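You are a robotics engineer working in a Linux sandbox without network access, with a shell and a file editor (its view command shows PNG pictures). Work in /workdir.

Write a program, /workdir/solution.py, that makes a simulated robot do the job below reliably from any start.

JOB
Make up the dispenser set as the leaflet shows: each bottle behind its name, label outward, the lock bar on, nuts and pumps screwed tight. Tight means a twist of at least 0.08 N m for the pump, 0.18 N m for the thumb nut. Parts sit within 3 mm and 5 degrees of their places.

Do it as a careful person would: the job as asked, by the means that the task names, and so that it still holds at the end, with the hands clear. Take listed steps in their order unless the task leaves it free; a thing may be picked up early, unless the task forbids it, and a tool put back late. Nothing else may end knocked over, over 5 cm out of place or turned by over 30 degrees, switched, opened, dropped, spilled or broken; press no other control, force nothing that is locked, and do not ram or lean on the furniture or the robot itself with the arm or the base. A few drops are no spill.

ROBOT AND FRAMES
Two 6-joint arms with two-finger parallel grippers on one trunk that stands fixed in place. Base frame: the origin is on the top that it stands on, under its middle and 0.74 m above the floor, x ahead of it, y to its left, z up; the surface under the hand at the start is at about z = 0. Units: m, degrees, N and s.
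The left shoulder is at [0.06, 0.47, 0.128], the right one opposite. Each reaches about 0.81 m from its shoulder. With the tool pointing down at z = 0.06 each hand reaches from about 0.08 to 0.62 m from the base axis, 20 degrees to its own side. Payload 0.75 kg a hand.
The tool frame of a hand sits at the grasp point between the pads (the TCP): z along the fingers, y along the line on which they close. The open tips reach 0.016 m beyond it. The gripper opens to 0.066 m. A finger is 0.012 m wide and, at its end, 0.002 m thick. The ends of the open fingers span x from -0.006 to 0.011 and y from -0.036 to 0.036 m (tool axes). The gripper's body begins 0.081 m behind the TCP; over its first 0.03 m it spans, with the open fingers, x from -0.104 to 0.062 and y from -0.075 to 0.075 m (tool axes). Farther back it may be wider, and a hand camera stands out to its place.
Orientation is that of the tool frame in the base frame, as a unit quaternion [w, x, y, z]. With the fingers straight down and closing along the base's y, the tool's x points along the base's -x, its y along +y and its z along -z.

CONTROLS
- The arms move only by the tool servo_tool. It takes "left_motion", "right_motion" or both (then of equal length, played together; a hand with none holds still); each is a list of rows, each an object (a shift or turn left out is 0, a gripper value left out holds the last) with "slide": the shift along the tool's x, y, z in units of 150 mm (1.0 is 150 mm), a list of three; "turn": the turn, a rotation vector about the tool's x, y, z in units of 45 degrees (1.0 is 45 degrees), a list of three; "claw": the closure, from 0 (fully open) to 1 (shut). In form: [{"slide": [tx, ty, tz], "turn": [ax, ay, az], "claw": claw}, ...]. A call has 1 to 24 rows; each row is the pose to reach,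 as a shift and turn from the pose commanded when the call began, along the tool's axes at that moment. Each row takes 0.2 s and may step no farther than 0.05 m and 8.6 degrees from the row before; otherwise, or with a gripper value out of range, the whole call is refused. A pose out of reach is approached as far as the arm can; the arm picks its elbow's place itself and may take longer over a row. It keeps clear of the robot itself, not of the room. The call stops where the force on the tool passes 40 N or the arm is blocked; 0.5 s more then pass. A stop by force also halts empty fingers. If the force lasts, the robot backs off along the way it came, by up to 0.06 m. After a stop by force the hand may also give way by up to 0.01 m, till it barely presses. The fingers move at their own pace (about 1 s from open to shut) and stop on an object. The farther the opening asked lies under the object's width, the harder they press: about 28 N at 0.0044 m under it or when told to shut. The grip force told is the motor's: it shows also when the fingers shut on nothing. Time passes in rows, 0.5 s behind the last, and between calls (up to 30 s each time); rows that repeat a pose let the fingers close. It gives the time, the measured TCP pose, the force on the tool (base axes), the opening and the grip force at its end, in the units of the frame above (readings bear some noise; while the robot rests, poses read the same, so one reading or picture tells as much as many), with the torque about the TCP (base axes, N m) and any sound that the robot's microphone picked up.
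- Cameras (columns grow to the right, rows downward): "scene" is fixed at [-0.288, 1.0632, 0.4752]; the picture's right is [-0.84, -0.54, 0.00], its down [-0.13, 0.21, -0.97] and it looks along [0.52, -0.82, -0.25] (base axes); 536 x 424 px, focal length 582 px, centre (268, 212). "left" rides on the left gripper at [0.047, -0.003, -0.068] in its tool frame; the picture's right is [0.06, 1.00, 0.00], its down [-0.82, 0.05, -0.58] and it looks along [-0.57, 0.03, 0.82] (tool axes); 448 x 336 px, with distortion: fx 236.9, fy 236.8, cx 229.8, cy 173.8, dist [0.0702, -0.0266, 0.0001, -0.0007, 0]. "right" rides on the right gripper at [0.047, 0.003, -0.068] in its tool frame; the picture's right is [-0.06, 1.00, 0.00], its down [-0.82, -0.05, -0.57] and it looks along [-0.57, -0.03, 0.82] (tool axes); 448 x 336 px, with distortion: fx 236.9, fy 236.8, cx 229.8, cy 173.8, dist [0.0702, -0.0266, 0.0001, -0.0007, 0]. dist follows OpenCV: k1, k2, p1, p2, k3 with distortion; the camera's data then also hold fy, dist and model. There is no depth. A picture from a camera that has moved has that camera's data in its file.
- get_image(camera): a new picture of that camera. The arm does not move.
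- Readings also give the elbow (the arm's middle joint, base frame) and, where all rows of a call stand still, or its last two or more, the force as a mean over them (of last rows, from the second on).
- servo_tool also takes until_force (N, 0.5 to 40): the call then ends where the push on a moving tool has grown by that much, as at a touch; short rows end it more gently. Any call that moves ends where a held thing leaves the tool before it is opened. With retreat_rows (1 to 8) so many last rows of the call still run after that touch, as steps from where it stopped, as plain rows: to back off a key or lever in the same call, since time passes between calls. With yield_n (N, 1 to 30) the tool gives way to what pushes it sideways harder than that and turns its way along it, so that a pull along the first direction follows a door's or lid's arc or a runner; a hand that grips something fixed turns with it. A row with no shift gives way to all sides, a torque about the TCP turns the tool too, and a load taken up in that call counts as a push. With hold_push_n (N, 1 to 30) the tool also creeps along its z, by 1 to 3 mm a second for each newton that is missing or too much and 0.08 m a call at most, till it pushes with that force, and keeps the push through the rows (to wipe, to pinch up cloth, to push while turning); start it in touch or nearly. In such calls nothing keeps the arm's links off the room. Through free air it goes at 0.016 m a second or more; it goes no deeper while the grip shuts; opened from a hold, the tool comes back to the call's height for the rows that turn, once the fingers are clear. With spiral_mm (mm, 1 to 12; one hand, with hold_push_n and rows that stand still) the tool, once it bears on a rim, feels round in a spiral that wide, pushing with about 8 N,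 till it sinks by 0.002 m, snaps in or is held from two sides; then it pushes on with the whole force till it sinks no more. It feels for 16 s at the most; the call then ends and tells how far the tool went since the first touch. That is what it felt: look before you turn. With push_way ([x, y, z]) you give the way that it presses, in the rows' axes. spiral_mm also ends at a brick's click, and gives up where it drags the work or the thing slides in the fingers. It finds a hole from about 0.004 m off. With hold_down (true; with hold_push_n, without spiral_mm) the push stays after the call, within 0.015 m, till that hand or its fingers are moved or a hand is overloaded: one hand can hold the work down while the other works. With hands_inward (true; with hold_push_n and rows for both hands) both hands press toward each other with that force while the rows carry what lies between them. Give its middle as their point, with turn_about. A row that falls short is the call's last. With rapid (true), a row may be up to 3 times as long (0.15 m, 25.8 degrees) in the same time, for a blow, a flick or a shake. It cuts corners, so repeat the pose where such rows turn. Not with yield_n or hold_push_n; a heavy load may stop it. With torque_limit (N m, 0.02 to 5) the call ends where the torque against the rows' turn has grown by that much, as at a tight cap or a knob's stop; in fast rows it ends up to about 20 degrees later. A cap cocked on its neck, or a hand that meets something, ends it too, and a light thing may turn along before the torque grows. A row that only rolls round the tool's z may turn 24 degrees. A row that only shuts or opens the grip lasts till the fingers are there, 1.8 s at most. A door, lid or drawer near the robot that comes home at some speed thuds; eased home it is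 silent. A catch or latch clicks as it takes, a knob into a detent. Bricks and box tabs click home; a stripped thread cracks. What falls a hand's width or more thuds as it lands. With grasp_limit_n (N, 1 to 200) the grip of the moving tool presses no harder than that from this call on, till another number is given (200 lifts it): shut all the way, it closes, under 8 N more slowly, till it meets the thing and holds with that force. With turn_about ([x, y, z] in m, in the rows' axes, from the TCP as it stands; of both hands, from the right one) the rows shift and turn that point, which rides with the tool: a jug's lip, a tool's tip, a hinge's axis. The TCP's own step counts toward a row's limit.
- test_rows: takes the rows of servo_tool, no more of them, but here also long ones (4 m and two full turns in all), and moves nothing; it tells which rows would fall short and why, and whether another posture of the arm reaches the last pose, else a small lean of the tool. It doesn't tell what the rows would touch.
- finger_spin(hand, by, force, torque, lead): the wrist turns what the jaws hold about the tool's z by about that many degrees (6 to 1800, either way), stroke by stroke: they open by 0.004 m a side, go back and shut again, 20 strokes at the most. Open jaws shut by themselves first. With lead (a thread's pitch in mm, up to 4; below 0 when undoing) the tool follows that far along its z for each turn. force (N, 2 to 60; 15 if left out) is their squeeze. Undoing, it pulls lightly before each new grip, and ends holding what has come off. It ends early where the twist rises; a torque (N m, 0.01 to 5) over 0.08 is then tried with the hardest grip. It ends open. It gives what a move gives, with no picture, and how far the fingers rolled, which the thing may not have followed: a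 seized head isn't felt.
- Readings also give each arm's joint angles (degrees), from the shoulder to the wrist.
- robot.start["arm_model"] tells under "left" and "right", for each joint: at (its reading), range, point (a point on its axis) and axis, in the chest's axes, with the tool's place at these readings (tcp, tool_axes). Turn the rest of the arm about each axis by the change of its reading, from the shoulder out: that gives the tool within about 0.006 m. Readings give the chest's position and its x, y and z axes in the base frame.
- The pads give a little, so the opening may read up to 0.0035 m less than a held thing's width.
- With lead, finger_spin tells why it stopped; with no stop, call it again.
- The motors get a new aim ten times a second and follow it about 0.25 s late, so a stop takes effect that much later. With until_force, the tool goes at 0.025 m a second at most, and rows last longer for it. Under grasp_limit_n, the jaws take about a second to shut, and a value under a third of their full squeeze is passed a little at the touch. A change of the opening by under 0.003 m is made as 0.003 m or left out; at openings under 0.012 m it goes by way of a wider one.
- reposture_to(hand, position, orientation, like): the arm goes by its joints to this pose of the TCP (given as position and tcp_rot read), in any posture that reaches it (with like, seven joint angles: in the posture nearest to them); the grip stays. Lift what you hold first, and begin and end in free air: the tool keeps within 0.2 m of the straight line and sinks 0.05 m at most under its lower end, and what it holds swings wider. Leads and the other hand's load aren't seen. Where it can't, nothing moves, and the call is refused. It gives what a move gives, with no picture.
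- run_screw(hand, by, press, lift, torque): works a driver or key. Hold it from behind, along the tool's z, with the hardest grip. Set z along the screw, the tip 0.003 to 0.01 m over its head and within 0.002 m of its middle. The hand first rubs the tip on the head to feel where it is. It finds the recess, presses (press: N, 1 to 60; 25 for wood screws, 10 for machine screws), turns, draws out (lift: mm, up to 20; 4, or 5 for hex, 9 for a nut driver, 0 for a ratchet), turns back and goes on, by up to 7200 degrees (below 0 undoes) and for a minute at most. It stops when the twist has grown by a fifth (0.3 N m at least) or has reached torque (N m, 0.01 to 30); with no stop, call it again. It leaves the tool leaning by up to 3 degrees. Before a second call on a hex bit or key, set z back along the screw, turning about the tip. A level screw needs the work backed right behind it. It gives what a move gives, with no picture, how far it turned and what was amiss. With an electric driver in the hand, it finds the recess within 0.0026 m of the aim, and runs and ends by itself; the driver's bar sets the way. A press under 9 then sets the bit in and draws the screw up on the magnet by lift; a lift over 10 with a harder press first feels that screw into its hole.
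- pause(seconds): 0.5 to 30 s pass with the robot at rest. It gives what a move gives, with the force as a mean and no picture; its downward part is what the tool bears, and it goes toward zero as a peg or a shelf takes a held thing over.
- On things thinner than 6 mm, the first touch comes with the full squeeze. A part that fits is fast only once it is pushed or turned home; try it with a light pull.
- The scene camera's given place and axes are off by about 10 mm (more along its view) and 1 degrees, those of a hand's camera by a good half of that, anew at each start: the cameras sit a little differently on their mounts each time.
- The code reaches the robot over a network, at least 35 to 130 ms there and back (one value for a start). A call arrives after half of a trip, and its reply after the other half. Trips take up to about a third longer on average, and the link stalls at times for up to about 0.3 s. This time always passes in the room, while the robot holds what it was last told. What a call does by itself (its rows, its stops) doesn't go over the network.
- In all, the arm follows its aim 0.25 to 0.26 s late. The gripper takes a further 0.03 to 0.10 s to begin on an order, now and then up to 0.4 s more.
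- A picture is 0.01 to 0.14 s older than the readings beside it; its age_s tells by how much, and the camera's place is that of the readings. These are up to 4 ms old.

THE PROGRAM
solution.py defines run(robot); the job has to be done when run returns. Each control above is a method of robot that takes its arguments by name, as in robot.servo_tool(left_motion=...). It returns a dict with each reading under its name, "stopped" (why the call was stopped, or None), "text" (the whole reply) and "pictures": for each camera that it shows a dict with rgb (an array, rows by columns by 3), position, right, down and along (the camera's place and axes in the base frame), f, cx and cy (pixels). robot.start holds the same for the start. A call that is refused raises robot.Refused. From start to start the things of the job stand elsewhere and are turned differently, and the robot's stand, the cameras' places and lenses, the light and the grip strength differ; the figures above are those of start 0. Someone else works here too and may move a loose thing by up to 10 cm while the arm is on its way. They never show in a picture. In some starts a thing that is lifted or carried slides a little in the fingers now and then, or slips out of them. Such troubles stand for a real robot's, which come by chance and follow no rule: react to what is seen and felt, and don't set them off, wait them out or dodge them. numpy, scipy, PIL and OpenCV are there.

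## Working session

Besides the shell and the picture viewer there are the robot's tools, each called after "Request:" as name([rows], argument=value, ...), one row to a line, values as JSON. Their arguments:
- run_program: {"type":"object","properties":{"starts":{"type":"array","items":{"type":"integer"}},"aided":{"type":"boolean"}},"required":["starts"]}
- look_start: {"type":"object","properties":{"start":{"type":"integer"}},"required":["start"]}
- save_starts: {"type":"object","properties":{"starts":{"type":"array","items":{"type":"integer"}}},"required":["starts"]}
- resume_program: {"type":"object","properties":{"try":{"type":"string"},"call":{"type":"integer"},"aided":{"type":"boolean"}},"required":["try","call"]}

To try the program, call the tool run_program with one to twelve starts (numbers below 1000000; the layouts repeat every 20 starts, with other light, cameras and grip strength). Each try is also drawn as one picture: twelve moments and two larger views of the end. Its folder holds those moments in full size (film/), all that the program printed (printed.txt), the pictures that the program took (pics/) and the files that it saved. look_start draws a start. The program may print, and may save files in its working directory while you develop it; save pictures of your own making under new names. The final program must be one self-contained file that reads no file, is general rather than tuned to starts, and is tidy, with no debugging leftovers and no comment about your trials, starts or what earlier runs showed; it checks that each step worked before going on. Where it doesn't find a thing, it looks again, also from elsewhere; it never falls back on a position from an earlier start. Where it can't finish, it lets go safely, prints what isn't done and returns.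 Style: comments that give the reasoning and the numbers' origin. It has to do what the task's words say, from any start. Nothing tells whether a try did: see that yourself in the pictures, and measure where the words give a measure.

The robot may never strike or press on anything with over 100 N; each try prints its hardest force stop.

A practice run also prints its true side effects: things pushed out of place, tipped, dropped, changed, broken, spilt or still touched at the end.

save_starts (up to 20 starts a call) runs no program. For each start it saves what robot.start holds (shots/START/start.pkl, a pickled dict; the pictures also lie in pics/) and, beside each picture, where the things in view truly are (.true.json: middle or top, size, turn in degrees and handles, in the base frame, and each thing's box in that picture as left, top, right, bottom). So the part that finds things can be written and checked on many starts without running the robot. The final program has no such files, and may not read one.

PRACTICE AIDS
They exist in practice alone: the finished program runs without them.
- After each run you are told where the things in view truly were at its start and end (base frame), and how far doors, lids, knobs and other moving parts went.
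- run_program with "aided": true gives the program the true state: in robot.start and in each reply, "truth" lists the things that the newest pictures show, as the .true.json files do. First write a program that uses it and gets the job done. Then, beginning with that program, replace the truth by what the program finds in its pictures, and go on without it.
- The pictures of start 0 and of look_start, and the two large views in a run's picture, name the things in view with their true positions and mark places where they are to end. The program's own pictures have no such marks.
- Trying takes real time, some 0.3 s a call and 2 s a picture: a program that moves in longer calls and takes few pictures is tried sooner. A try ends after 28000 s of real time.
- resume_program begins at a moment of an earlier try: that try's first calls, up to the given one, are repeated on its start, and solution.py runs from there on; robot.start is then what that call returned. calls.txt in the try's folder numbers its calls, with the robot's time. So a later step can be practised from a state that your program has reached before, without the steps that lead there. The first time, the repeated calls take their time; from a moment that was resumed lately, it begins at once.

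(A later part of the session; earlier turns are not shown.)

View /workdir/tmp/m.png

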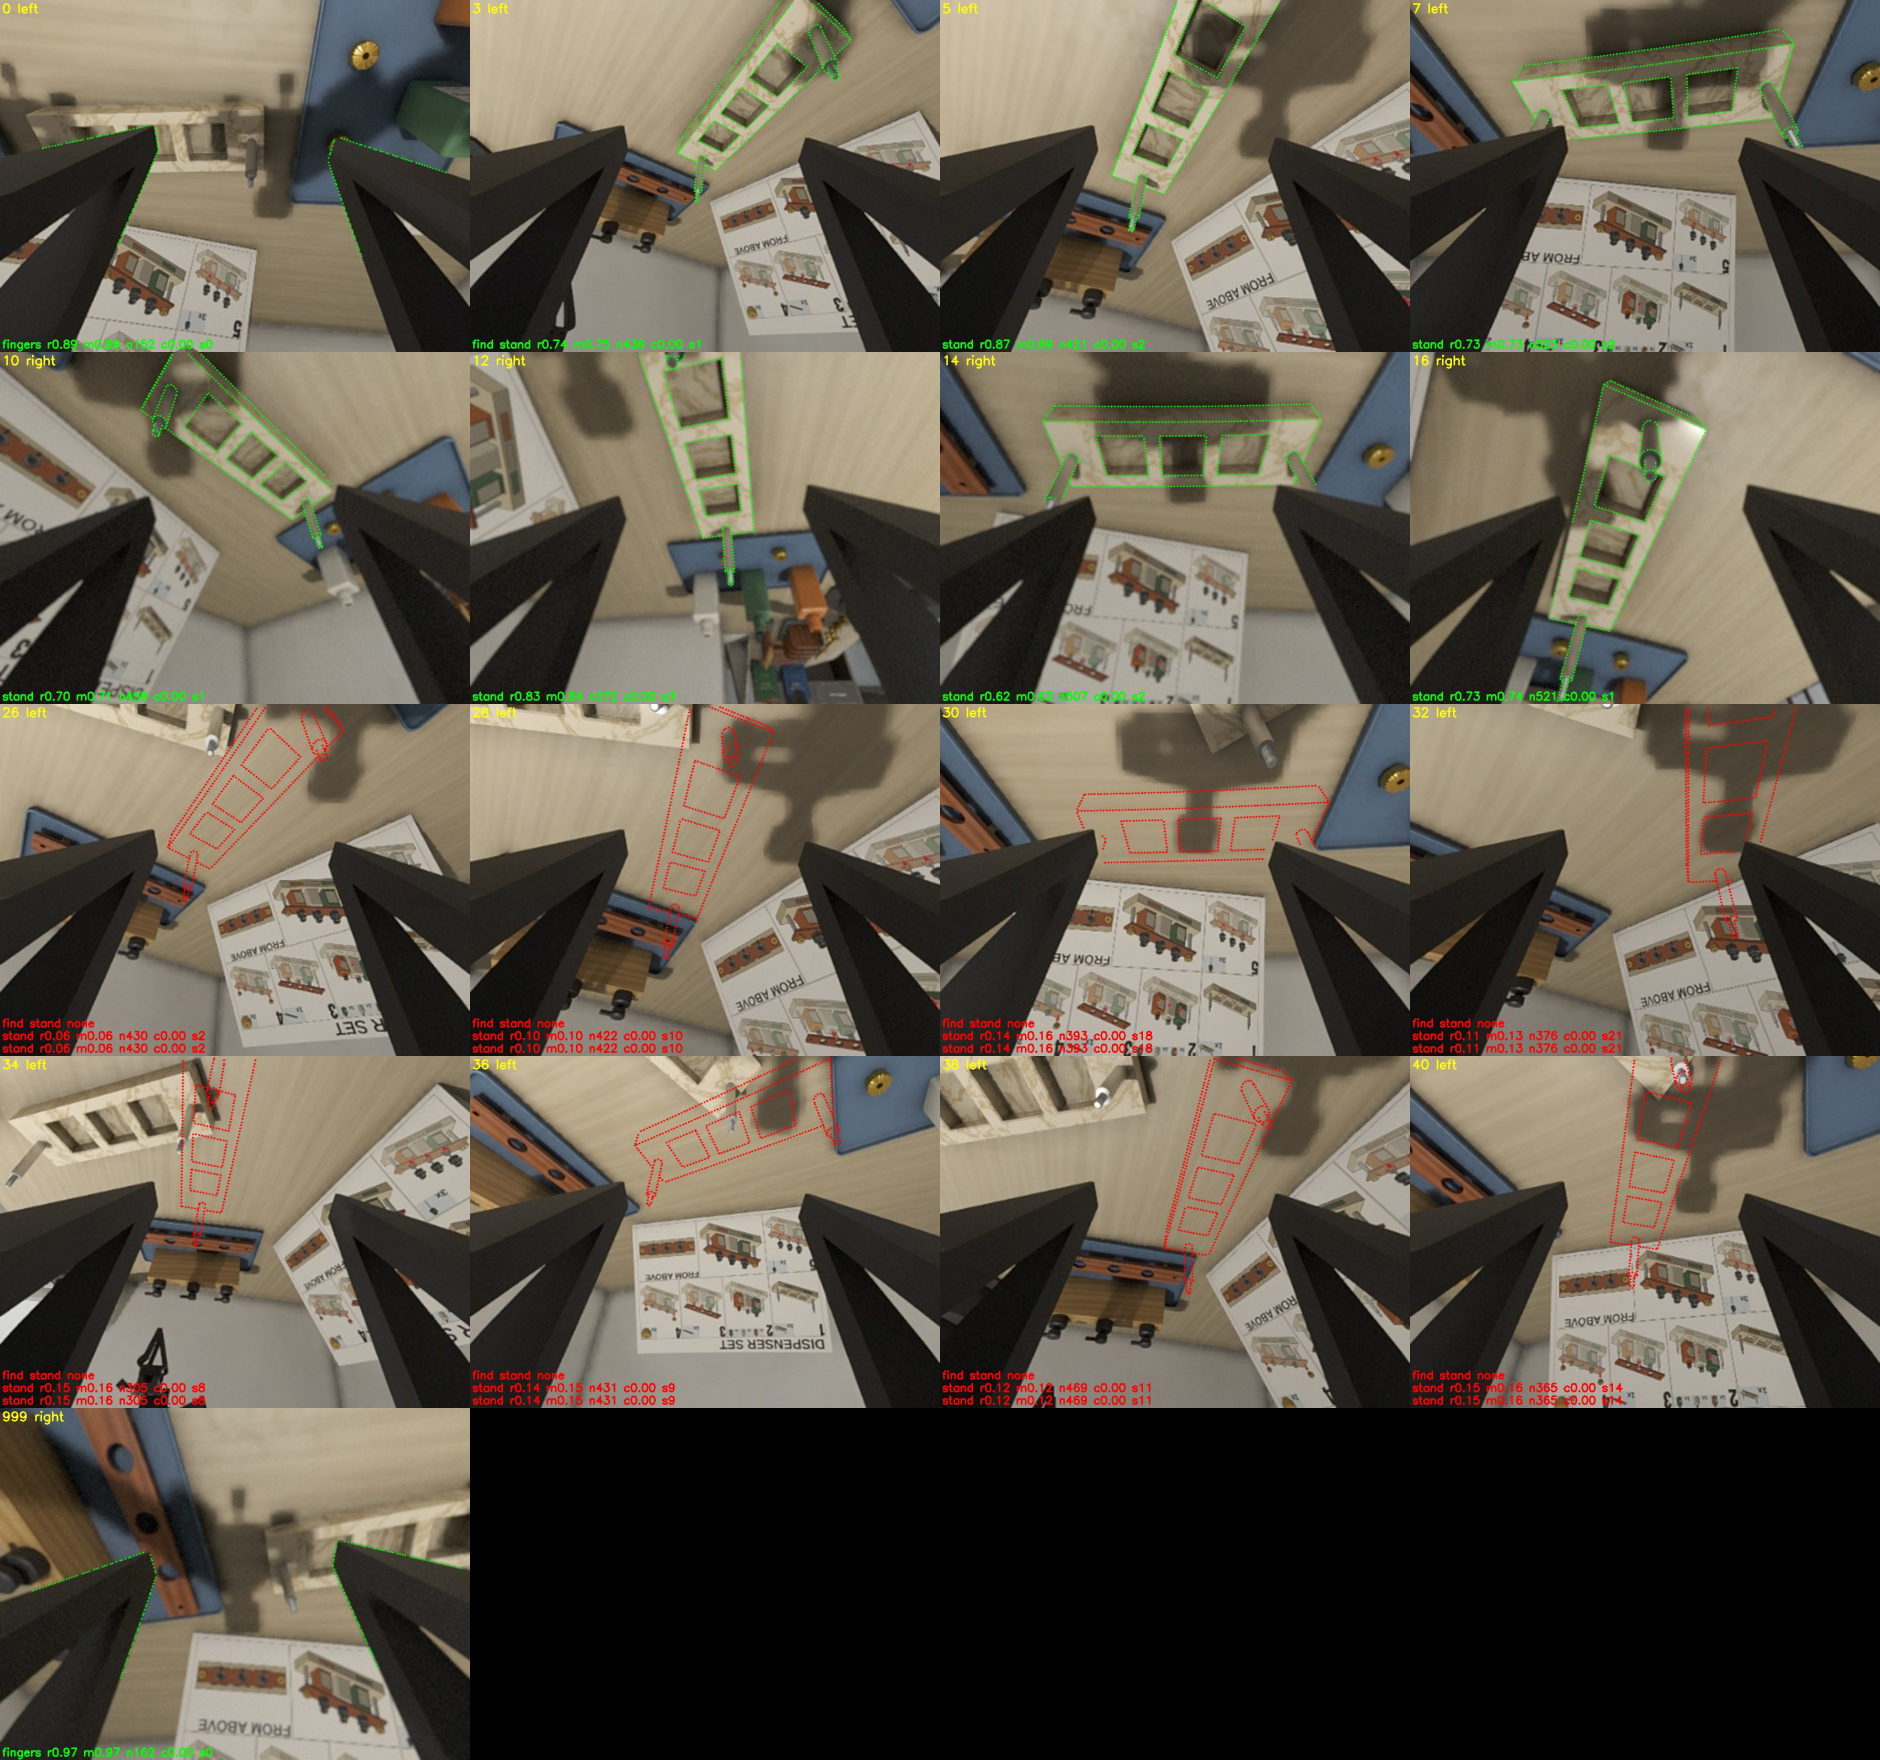

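```bash
cd /workdir && ls runs/010_start19/pics | grep png | tr '\n' ' '; ls runs/010_start19 | tr '\n' ' '; head -12 runs/010_start19/calls.txt; tail -5 runs/010_start19/calls.txt
```

```text
000_left.png 000_right.png 000_scene.png 003_left.png 006_left.png 008_left.png 012_right.png 014_right.png 017_right.png 020_right.png 035_right.png 039_left.png 052_left.png 055_left.png 059_right.png calls.txt dev.txt film film.png log.pkl pics printed.txt solution.py v000.jpg v003.jpg v005.jpg v007.jpg v010.jpg v012.jpg v014.jpg v016.jpg v027.jpg v030.jpg v041.jpg v043.jpg v046.jpg v999.jpg 1 2.4 s servo_tool
2 4.8 s servo_tool
3 4.9 s get_image
4 8.7 s servo_tool
5 8.8 s get_image
6 11.5 s servo_tool
7 11.6 s get_image
8 14.4 s servo_tool
9 16.9 s servo_tool
10 17.0 s get_image
11 19.4 s servo_tool
12 19.6 s get_image
43 75.5 s get_image
44 79.1 s servo_tool
45 82.5 s servo_tool
46 82.6 s get_image
47 86.3 s servo_tool
```

```bash
cd /workdir && ls && ls dev tmp runs | head -120 && cat build.py && wc -l dev/*.py
```

```text
build.py
dev
pics
replay.py
runs
shots
solution.py
start0
tmp
dev:
bundle.py
dbg.py
devlog.py
geo.py
kin0.py
p2.py
p3.py
p4.py
p5.py
p6.py
probe_lib.py
s00_head.py
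s10_shapes.py
s20_view.py
s30_parts.py
s40_belief.py
s50_arm.py
s60_scene.py
s70_moves.py
s80_stand.py
t1.py

runs:
002_start9
003_start10
003_start14
003_start28
003_start29
003_start3
003_start8
004_start10
005_start16
006_start9
007_start1
007_start13
007_start16
008_start9
009_start19
010_start17
010_start19
010_start4
010_start9

tmp:
_all.py
a.png
a1.py
a2.py
a3.py
a4.py
a5.py
c.png
cal_items.pkl
f1.py
f2.py
f3.py
f4.py
f5.py
f6.py
f7.py
f8.py
g1.py
g2.py
g3.py
g4.py
h1.py
h2.py
lay.py
m.png
mont.py
sheet.py
sheet_left.png
sheet_right.png
sheet_scene.png
show.py
vm.py
"""python3 build.py [final] [extra.py]: joins dev/sNN_*.py into solution.py"""
import glob,sys,re
src=''.join(open(f).read() for f in sorted(glob.glob('/workdir/dev/s[0-9][0-9]_*.py')))
if 'final' in sys.argv:
    src=''.join(l for l in src.splitlines(True) if not l.rstrip().endswith('#DEV'))
else:
    src+=''.join(open(a).read() for a in sys.argv[1:] if a.endswith('.py'))+open('/workdir/dev/devlog.py').read()
compile(src,'solution.py','exec'); open('/workdir/solution.py','w').write(src); print(len(src.splitlines()),'lines')
   39 dev/bundle.py
   19 dev/dbg.py
   70 dev/devlog.py
   33 dev/geo.py
   25 dev/kin0.py
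   37 dev/p2.py
   20 dev/p3.py
   56 dev/p4.py
   24 dev/p5.py
   19 dev/p6.py
   40 dev/probe_lib.py
   90 dev/s00_head.py
  181 dev/s10_shapes.py
  205 dev/s20_view.py
   71 dev/s30_parts.py
  106 dev/s40_belief.py
  280 dev/s50_arm.py
  161 dev/s60_scene.py
   51 dev/s70_moves.py
  152 dev/s80_stand.py
   10 dev/t1.py
 1689 total
```

```bash
cd /workdir && cat dev/s00_head.py dev/s10_shapes.py dev/s20_view.py
```

```text
"""Make up the dispenser set."""
import itertools

import cv2
import numpy as np
from scipy.spatial.transform import Rotation

MM = 0.001
DEG = np.pi / 180
UP = np.array([0.0, 0.0, 1.0])


class Trouble(Exception):
    """A step did not work out; the caller may try it again."""


# ---------------------------------------------------------------- poses (4 x 4)

def mm(*values):
    return np.array(values, float) * MM


def pose(shift=(0, 0, 0), turn=(0, 0, 0)):
    """The pose with this origin and this rotation vector (radians)."""
    T = np.eye(4)
    T[:3, :3] = cv2.Rodrigues(np.array(turn, float))[0]
    T[:3, 3] = shift
    return T


def upright(x, y, z, yaw):
    return pose((x, y, z), (0, 0, yaw))


def inverse(T):
    back = np.eye(4)
    back[:3, :3] = T[:3, :3].T
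    back[:3, 3] = -T[:3, :3].T @ T[:3, 3]
    return back


def carry(T, points):
    return np.asarray(points, float) @ T[:3, :3].T + T[:3, 3]


def six(T):
    """Shift and rotation vector of a pose, as six numbers."""
    return np.r_[T[:3, 3], Rotation.from_matrix(T[:3, :3]).as_rotvec()]


def unsix(v):
    return pose(v[:3], v[3:])


def adjoint(T):
    """Takes a small motion (shift, turn) given in frame T into T's parent frame."""
    R, (x, y, z) = T[:3, :3], T[:3, 3]
    A = np.zeros((6, 6))
    A[:3, :3] = A[3:, 3:] = R
    A[:3, 3:] = np.array([[0, -z, y], [z, 0, -x], [-y, x, 0]]) @ R
    return A


def spread_of(shift, turn):
    """Covariance of a pose from its deviations in mm and degrees, one or three of each."""
    return np.diag(np.r_[np.ones(3) * shift * MM, np.ones(3) * turn * DEG] ** 2)


def yaw_of(T):
    return np.arctan2(T[1, 0], T[0, 0])


def tilt_of(T):
    return np.arccos(np.clip(T[2, 2], -1, 1))


def wrap(angle, period=2 * np.pi):
    return (angle + period / 2) % period - period / 2


def heading_of(v):
    return np.arctan2(v[1], v[0])


def length(v):
    return float(np.linalg.norm(v))


def unit(v):
    return np.asarray(v, float) / (length(v) + 1e-12)


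# ---------------------------------------------------------------- shapes
# A shape gives the edges that it shows to an eye, as rows of point, tangent and
# the direction in which the picture has to get darker across it (0 if either),
# tells which points it hides from that eye, and has a skin of points about 5 mm
# apart, by which the hands keep clear of it.

def spaced(low, high, step=5 * MM):
    return np.linspace(low, high, int(np.ceil((high - low) / step)) + 1)


def stroke(a, b, dark=(0, 0, 0)):
    a, b = np.array(a, float), np.array(b, float)
    count = max(2, int(length(b - a) / (0.7 * MM)))
    rows = np.empty((count, 9))
    rows[:, :3] = a + np.outer((np.arange(count) + 0.5) / count, b - a)
    rows[:, 3:6] = (b - a) / count
    rows[:, 6:] = dark
    return rows


def circle(x, y, z, radius, dark=0):
    """A level circle; dark is 1 where its inside is the darker, -1 its outside."""
    count = max(24, int(2 * np.pi * radius / (0.7 * MM)))
    a = np.arange(count) * 2 * np.pi / count
    out = np.c_[np.cos(a), np.sin(a), 0 * a]
    along = np.cross(UP, out) * 2 * np.pi * radius / count
    return np.c_[out * radius + (x, y, z), along, -dark * out]


def outline(corners, dark=0):
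    """A closed line through the corners, with dark as for a circle."""
    corners = np.array(corners, float)
    middle = corners.mean(0)
    return np.vstack([stroke(a, b, dark * unit(middle - (a + b) / 2))
                      for a, b in zip(corners, np.roll(corners, -1, 0))])


class Mark:
    """Edges on a face, seen only from the side that the face looks to."""

    def __init__(self, rows, facing=UP):
        self.rows, self.facing = rows, np.array(facing, float)
        self.skin = np.empty((0, 3))

    def edges(self, eye):
        sight = eye - self.rows[:, :3]
        # Under 7 degrees of slant a face's edges run together in the picture.
        return self.rows[sight @ self.facing > 0.12 * np.linalg.norm(sight, axis=1)]

    def hides(self, eye, points):
        return np.zeros(len(points), bool)


class Block:
    """A box. With rounded edges only its outline shows sharply."""

    def __init__(self, low, high, rounding=0.0, sunk=0.0):
        self.low, self.high = np.array(low, float), np.array(high, float)
        self.rounding = rounding
        self.sunk = sunk        # marks this deep under the top are still in sight
        grid = np.array(list(itertools.product(*map(spaced, self.low, self.high))))
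        self.skin = grid[((grid == self.low) | (grid == self.high)).any(1)]

    def edges(self, eye):
        found = [np.empty((0, 9))]
        r = self.rounding
        ends = (self.low + r, self.high - r)
        for k in range(3):
            i, j = (k + 1) % 3, (k + 2) % 3
            for si, sj in itertools.product((0, 1), repeat=2):
                a = ends[0].copy()
                a[i], a[j] = ends[si][i], ends[sj][j]
                b = a.copy()
                b[k] = ends[1][k]
                out = np.zeros(3)
                out[i], out[j] = 2 * si - 1, 2 * sj - 1
                sight = eye - a
                seen = int(sight[i] * out[i] > r) + int(sight[j] * out[j] > r)
                if seen == 0 or (r and seen == 2):
                    continue
                if r:
                    sight[k] = 0
                    side = unit(np.cross(np.eye(3)[k], sight))
                    side *= np.sign(side @ out)
                    a, b = a + r * side, b + r * side
                found.append(stroke(a, b))
        return np.vstack(found)

    def hides(self, eye, points):
        shrink = 0.3 * MM + 0.3 * self.rounding
        with np.errstate(divide="ignore", invalid="ignore"):
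            t0 = (self.low + shrink - eye) / (points - eye)
            t1 = (self.high - shrink - self.sunk * UP - eye) / (points - eye)
        enter, leave = np.minimum(t0, t1).max(1), np.maximum(t0, t1).min(1)
        return (enter < leave) & (enter < 1) & (leave > 0)


class Plate(Block):
    """A box with upright holes, each given as x and radius, along its middle line."""

    def __init__(self, low, high, rounding, holes):
        super().__init__(low, high, rounding)
        self.holes = holes
        self.rims = [circle(x, 0, self.high[2], radius) for x, radius in holes]

    def edges(self, eye):
        return np.vstack([super().edges(eye)] + self.rims)

    def hides(self, eye, points):
        hidden, ray = super().hides(eye, points), points - eye
        with np.errstate(divide="ignore", invalid="ignore"):
            crossings = [eye + ray * np.minimum((z - eye[2]) / ray[:, 2:], 1)
                         for z in (self.low[2], self.high[2])]
        for x, radius in self.holes:
            off = [np.hypot(at[:, 0] - x, at[:, 1]) for at in crossings]
            hidden &= np.maximum(*off) > radius
        return hidden


class Rod:
    """An upright cylinder; rims names the end circles that show as edges."""

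    def __init__(self, x, y, radius, foot, top, rims=("foot", "top"), dark=0):
        self.at, self.radius = np.array([x, y]), radius
        self.foot, self.top, self.dark = foot, top, dark
        self.rims = [circle(x, y, getattr(self, rim), radius) for rim in rims]
        self.skin = np.vstack([circle(x, y, z, radius)[::6, :3] for z in spaced(foot, top)])

    def edges(self, eye):
        found = [np.empty((0, 9))] + self.rims
        sight = eye[:2] - self.at
        if length(sight) > 1.5 * self.radius:
            for sign in (-1, 1):
                a = np.arctan2(sight[1], sight[0]) + sign * np.arccos(self.radius / length(sight))
                out = np.array([np.cos(a), np.sin(a), 0])
                x, y = self.at + self.radius * out[:2]
                found.append(stroke((x, y, self.foot), (x, y, self.top), -self.dark * out))
        return np.vstack(found)

    def hides(self, eye, points):
        ray, start = points - eye, eye[:2] - self.at
        a = (ray[:, :2] ** 2).sum(1) + 1e-12
        b = ray[:, :2] @ start
        room = b * b - a * (start @ start - (self.radius - 0.2 * MM) ** 2)
        root = np.sqrt(np.maximum(room, 0))
        with np.errstate(divide="ignore", invalid="ignore"):
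            t0 = (self.foot + 0.1 * MM - eye[2]) / ray[:, 2]
            t1 = (self.top - 0.1 * MM - eye[2]) / ray[:, 2]
        enter = np.maximum((-b - root) / a, np.minimum(t0, t1))
        leave = np.minimum((-b + root) / a, np.maximum(t0, t1))
        return (room > 0) & (enter < leave) & (enter < 1) & (leave > 0)


class Group:
    """Shapes that stand together at a pose. With shows off they only hide."""

    def __init__(self, shapes, at=None, shows=True):
        self.shapes, self.shows = list(shapes), shows
        self.at = np.eye(4) if at is None else at
        self.back = inverse(self.at)

    @property
    def skin(self):
        return carry(self.at, np.vstack([shape.skin for shape in self.shapes]))

    def edges(self, eye):
        if not self.shows:
            return np.empty((0, 9))
        eye = carry(self.back, eye)
        rows = np.vstack([shape.edges(eye) for shape in self.shapes])
        turn = self.at[:3, :3].T
        return np.c_[carry(self.at, rows[:, :3]), rows[:, 3:6] @ turn, rows[:, 6:] @ turn]

    def hides(self, eye, points):
        eye, points = carry(self.back, eye), carry(self.back, points)
        hidden = np.zeros(len(points), bool)
        for shape in self.shapes:
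            hidden |= shape.hides(eye, points)
        return hidden


# ---------------------------------------------------------------- pictures

class Fit:
    """A shape's pose in the camera's frame, and how well the picture bears it out."""

    def __init__(self, at, info, match, count):
        self.at = at            # pose of the shape
        self.info = info        # inverse covariance from the edges, in the shape's axes
        self.match = match      # share of the edges in view that were found
        self.count = count      # edge points in view, one every 3 px


class View:
    """One picture, and the fitting of shapes to its edges."""

    def __init__(self, picture):
        self.rgb = np.ascontiguousarray(picture["rgb"]).astype(np.float32)
        self.height, self.width = self.rgb.shape[:2]
        self.f = np.array([picture["f"], picture.get("fy", picture["f"])])
        self.centre = np.array([picture["cx"], picture["cy"]])
        self.dist = np.array(picture.get("dist", np.zeros(5)), float)
        axes = np.array([picture["right"], picture["down"], picture["along"]]).T
        self.told = pose(picture["position"], Rotation.from_matrix(axes).as_rotvec())
        self.free = np.ones((self.height, self.width), bool)
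        self.free[:2] = self.free[-2:] = self.free[:, :2] = self.free[:, -2:] = False
        # Brightness and two colour differences. Shadows hardly change the latter,
        # so those count for more.
        mix = np.array([[1 / 3, 1 / 3, 1 / 3], [1.0, -1.0, 0], [0.5, 0.5, -1.0]], np.float32)
        self.tones = cv2.GaussianBlur(self.rgb @ mix.T, (0, 0), 0.6)
        self.maps, self.found = {}, {}
        self.hue, self.saturation, self.brightness = self.colours()

    def colours(self):
        """Hue and saturation from the logarithms of red and blue over green, which shade
        leaves alone. The cast is taken out by the wooden top, which is at 0.11, -0.27."""
        soft = cv2.GaussianBlur(self.rgb, (0, 0), 1.2)
        red, blue = (np.log((soft[..., k] + 5) / (soft[..., 1] + 5)) for k in (0, 2))
        brightness = soft.mean(2)
        top = (np.abs(red - 0.11) < 0.15) & (np.abs(blue + 0.27) < 0.16) & (brightness > 60)
        if top.mean() > 0.08:
            red, blue = red - np.median(red[top]) + 0.11, blue - np.median(blue[top]) - 0.27
        return np.degrees(np.arctan2(-blue, red)), np.hypot(red, blue), brightness

    def coloured(self, colour):
        """Which pixels have one of the COLOURS."""
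        values = self.hue, self.saturation, self.brightness
        return np.all([(low <= v) & (v < high) for v, (low, high) in zip(values, COLOURS[colour])], axis=0)

    def share(self, colour, points):
        """Which share of those points that are in view has this colour, and how many are."""
        pixels, shown = self.in_view(points)
        i = np.rint(pixels[shown]).astype(int)
        return self.coloured(colour)[i[:, 1], i[:, 0]].sum() / max(len(i), 1), len(i)

    def cover(self, points):
        """Leave out the part of the picture that the hull of these points takes up."""
        mask = np.zeros(self.free.shape, np.uint8)
        cv2.fillConvexPoly(mask, cv2.convexHull(self.project(points).astype(np.int32)), 1)
        self.free &= cv2.dilate(mask, np.ones((5, 5), np.uint8)) == 0

    def project(self, points):
        points = np.asarray(points, float)
        u = points[..., :2] / np.maximum(points[..., 2:], 1e-4)
        r2 = np.minimum((u * u).sum(-1, keepdims=True), 2.0)
        return u * (1 + self.dist[0] * r2 + self.dist[1] * r2 * r2) * self.f + self.centre

    def ray(self, pixels):
        """Directions (z = 1) in the camera's frame through these pixels."""
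        bent = (np.asarray(pixels, float) - self.centre) / self.f
        u = bent
        for _ in range(5):
            r2 = (u * u).sum(-1, keepdims=True)
            u = bent / (1 + self.dist[0] * r2 + self.dist[1] * r2 * r2)
        return np.concatenate([u, np.ones_like(u[..., :1])], -1)

    def in_view(self, points):
        """Pixels of these points, and which of them the picture shows."""
        pixels = self.project(points)
        i = np.clip(np.rint(pixels), 0, (self.width - 1, self.height - 1)).astype(int)
        return pixels, self.free[i[..., 1], i[..., 0]] & (np.asarray(points)[..., 2] > 0.02)

    def visible_edges(self, shape, at, spacing=3.0):
        """The shape's edge points in view, about spacing px apart: their rows, pixels,
        normals in the picture, and the sign of the brightness step along those."""
        eye = inverse(at)[:3, 3]
        rows = shape.edges(eye)
        pixels, shown = self.in_view(carry(at, rows[:, :3]))
        rows, pixels = rows[shown], pixels[shown]
        step = self.project(carry(at, rows[:, :3] + rows[:, 3:6])) - pixels
        size = np.linalg.norm(step, axis=1) + 1e-9
        keep = np.diff(np.floor(np.cumsum(np.minimum(size, spacing)) / spacing), prepend=0) > 0
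        keep[keep] = ~shape.hides(eye, rows[keep, :3])
        rows, pixels, step = rows[keep], pixels[keep], step[keep] / size[keep, None]
        normals = np.c_[-step[:, 1], step[:, 0]]
        darker = self.project(carry(at, rows[:, :3] + 1e-4 * rows[:, 6:])) - pixels
        return rows, pixels, normals, -np.sign(np.round((darker * normals).sum(1), 6))

    def steps(self, pixels, normals, signs, reach):
        """Edges met along each normal within reach px: their offsets and how clear
        they are (0 to 1), with 0 where there is no peak."""
        t = np.arange(-reach - 2, reach + 3, dtype=float)
        tangents = np.c_[normals[:, 1], -normals[:, 0]]
        profile = 0
        for side in (-1.5, 0, 1.5):     # the mean along the edge lessens the grain
            grid = (pixels + side * tangents)[:, None] + t[None, :, None] * normals[:, None]
            grid = grid.astype(np.float32)
            profile = profile + cv2.remap(self.tones, grid, None, cv2.INTER_LINEAR,
                                          borderMode=cv2.BORDER_REPLICATE) / 3
        slope = profile[:, 2:] - profile[:, :-2]
        size = np.linalg.norm(slope, axis=2)
        before, here, after = size[:, :-2], size[:, 1:-1], size[:, 2:]
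        peak = (here >= before) & (here > after)
        offset = t[2:-2] + 0.5 * (before - after) / np.minimum(before - 2 * here + after, -1e-6)
        # Contrast is taken against the brightness there, so edges in shadow count too.
        contrast = here / (profile[:, 2:-2, 0] + 25)
        clear = peak * contrast ** 2 / (contrast ** 2 + 0.06 ** 2)
        clear[slope[:, 1:-1, 0] * signs[:, None] < 0] *= 0.15
        return np.where(peak, offset, 0), clear

    def fit(self, shape, at, spread, reach=8, expected=None):
        """Fit the shape from the pose at. spread is the covariance of the expected pose
        (shift, turn in the shape's axes), reach how many px an edge may be off."""
        expected = at if expected is None else expected
        prior = np.linalg.inv(spread)
        info, match, count = np.zeros((6, 6)), 0.0, 0
        widths = [w for w in (12, 8, 5.5, 4, 3, 2, 1.4) if w <= reach * 0.6] + [1.0, 0.8]
        for width in widths:
            rows, pixels, normals, signs = self.visible_edges(shape, at)
            count = len(rows)
            if count < 8:
                return Fit(at, np.zeros((6, 6)), 0.0, count)
            offset, clear = self.steps(pixels, normals, signs, int(2 * width + 1.5))
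            points = rows[:, :3]
            seen = carry(at, points)
            # How each edge point moves along its normal as the shape shifts and turns.
            pull = normals * self.f / seen[:, 2:]
            pull = np.c_[pull, -(pull * seen[:, :2]).sum(1) / seen[:, 2]] @ at[:3, :3]
            J = np.c_[pull, np.cross(points, pull)]
            astray = six(inverse(expected) @ at)
            move = np.zeros(6)
            for _ in range(4):
                # Each point is drawn to the edges near it, by their clearness; the
                # constant stands for "none of these".
                near = clear * np.exp(-0.5 * ((offset - (J @ move)[:, None]) / width) ** 2)
                total = near.sum(1)
                aim = (near * offset).sum(1) / (total + 1e-9)
                # Neighbouring points share their errors: each counts as 1.5 widths off.
                weight = total / (total + 0.25) / (1.5 * width) ** 2
                info = J.T @ (weight[:, None] * J)
                move = np.linalg.solve(info + prior, J.T @ (weight * aim) - prior @ astray)
            at = at @ unsix(move)
            match = float(near.max(1).mean())
        return Fit(at, info, match, count)

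    def edge_maps(self, slack):
        """How clear an edge lies within slack px of each pixel: maps 0 to 15 for the
        directions in which it gets brighter, 16 to 23 for either sense."""
        if slack not in self.maps:
            soft = cv2.GaussianBlur(self.tones, (0, 0), 1.0)
            gx, gy = (cv2.Sobel(soft, cv2.CV_32F, *d) / (4 * (soft[..., :1] + 25))
                      for d in ((1, 0), (0, 1)))
            whole = (gx * gx + gy * gy).sum(2) + 1e-9
            clear = whole / (whole + 0.05 ** 2) * self.free
            disc = cv2.getStructuringElement(cv2.MORPH_ELLIPSE, (2 * slack + 1,) * 2)
            maps = np.zeros((24, self.height, self.width), np.float32)
            for k in range(8):
                slope = gx * np.float32(np.cos(k * np.pi / 8)) + gy * np.float32(np.sin(k * np.pi / 8))
                answer = clear * ((slope * slope).sum(2) / whole) ** 6
                for i, part in ((k, slope[..., 0] > 0), (k + 8, slope[..., 0] <= 0)):
                    maps[i] = cv2.GaussianBlur(cv2.dilate(answer * part, disc), (0, 0), slack / 2)
                maps[16 + k] = np.maximum(maps[k], maps[k + 8])
            # Clutter answers in all directions alike, and so gains nothing.
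            self.maps[slack] = (maps - 0.8 * maps[16:].mean(0) - 0.05) * self.free
        return self.maps[slack]

    def search(self, shape, trials, slack=4, best=6):
        """Try the shape at each pose of trials, moved by each of the shifts (camera axes)
        that go with it. Returns the best few poses that differ from each other."""
        maps, found = self.edge_maps(slack), []
        for at, shifts in trials:
            shifts, eye = np.asarray(shifts, np.float32), inverse(at)[:3, 3]
            rows = shape.edges(eye)
            rows = rows[::len(rows) // 200 + 1]
            rows = rows[~shape.hides(eye, rows[:, :3])]
            points = carry(at, rows[:, :3]).astype(np.float32) + shifts[:, None]
            pixels, shown = self.in_view(points)
            # An edge's normal in the picture is that of the plane through it and the eye.
            normal = np.cross(points, (rows[:, 3:6] @ at[:3, :3].T).astype(np.float32))
            darker = (normal * (rows[:, 6:] @ at[:3, :3].T)).sum(2)
            k = np.rint(np.arctan2(normal[..., 1], normal[..., 0]) * 8 / np.pi).astype(int)
            k = np.where(rows[:, 6:].any(1), (k + 8 * (darker > 0)) % 16, 16 + k % 8)
            i = np.clip(np.rint(pixels), 0, (self.width - 1, self.height - 1)).astype(int)
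            score = (maps[k, i[..., 1], i[..., 0]] * shown).sum(1) / max(len(rows), 1)
            found += [(score[j], shifts[j], at) for j in np.argsort(-score)[:2 * best]]
        chosen = []
        for _, shift, at in sorted(found, key=lambda item: -item[0])[:400]:
            at = pose(shift) @ at
            apart = (six(inverse(other) @ at) for other in chosen)
            if all(length(d[:3]) > 0.008 * slack * length(at[:3, 3]) or length(d[3:]) > 12 * DEG for d in apart):
                chosen.append(at)
                if len(chosen) == best:
                    break
        return chosen
```

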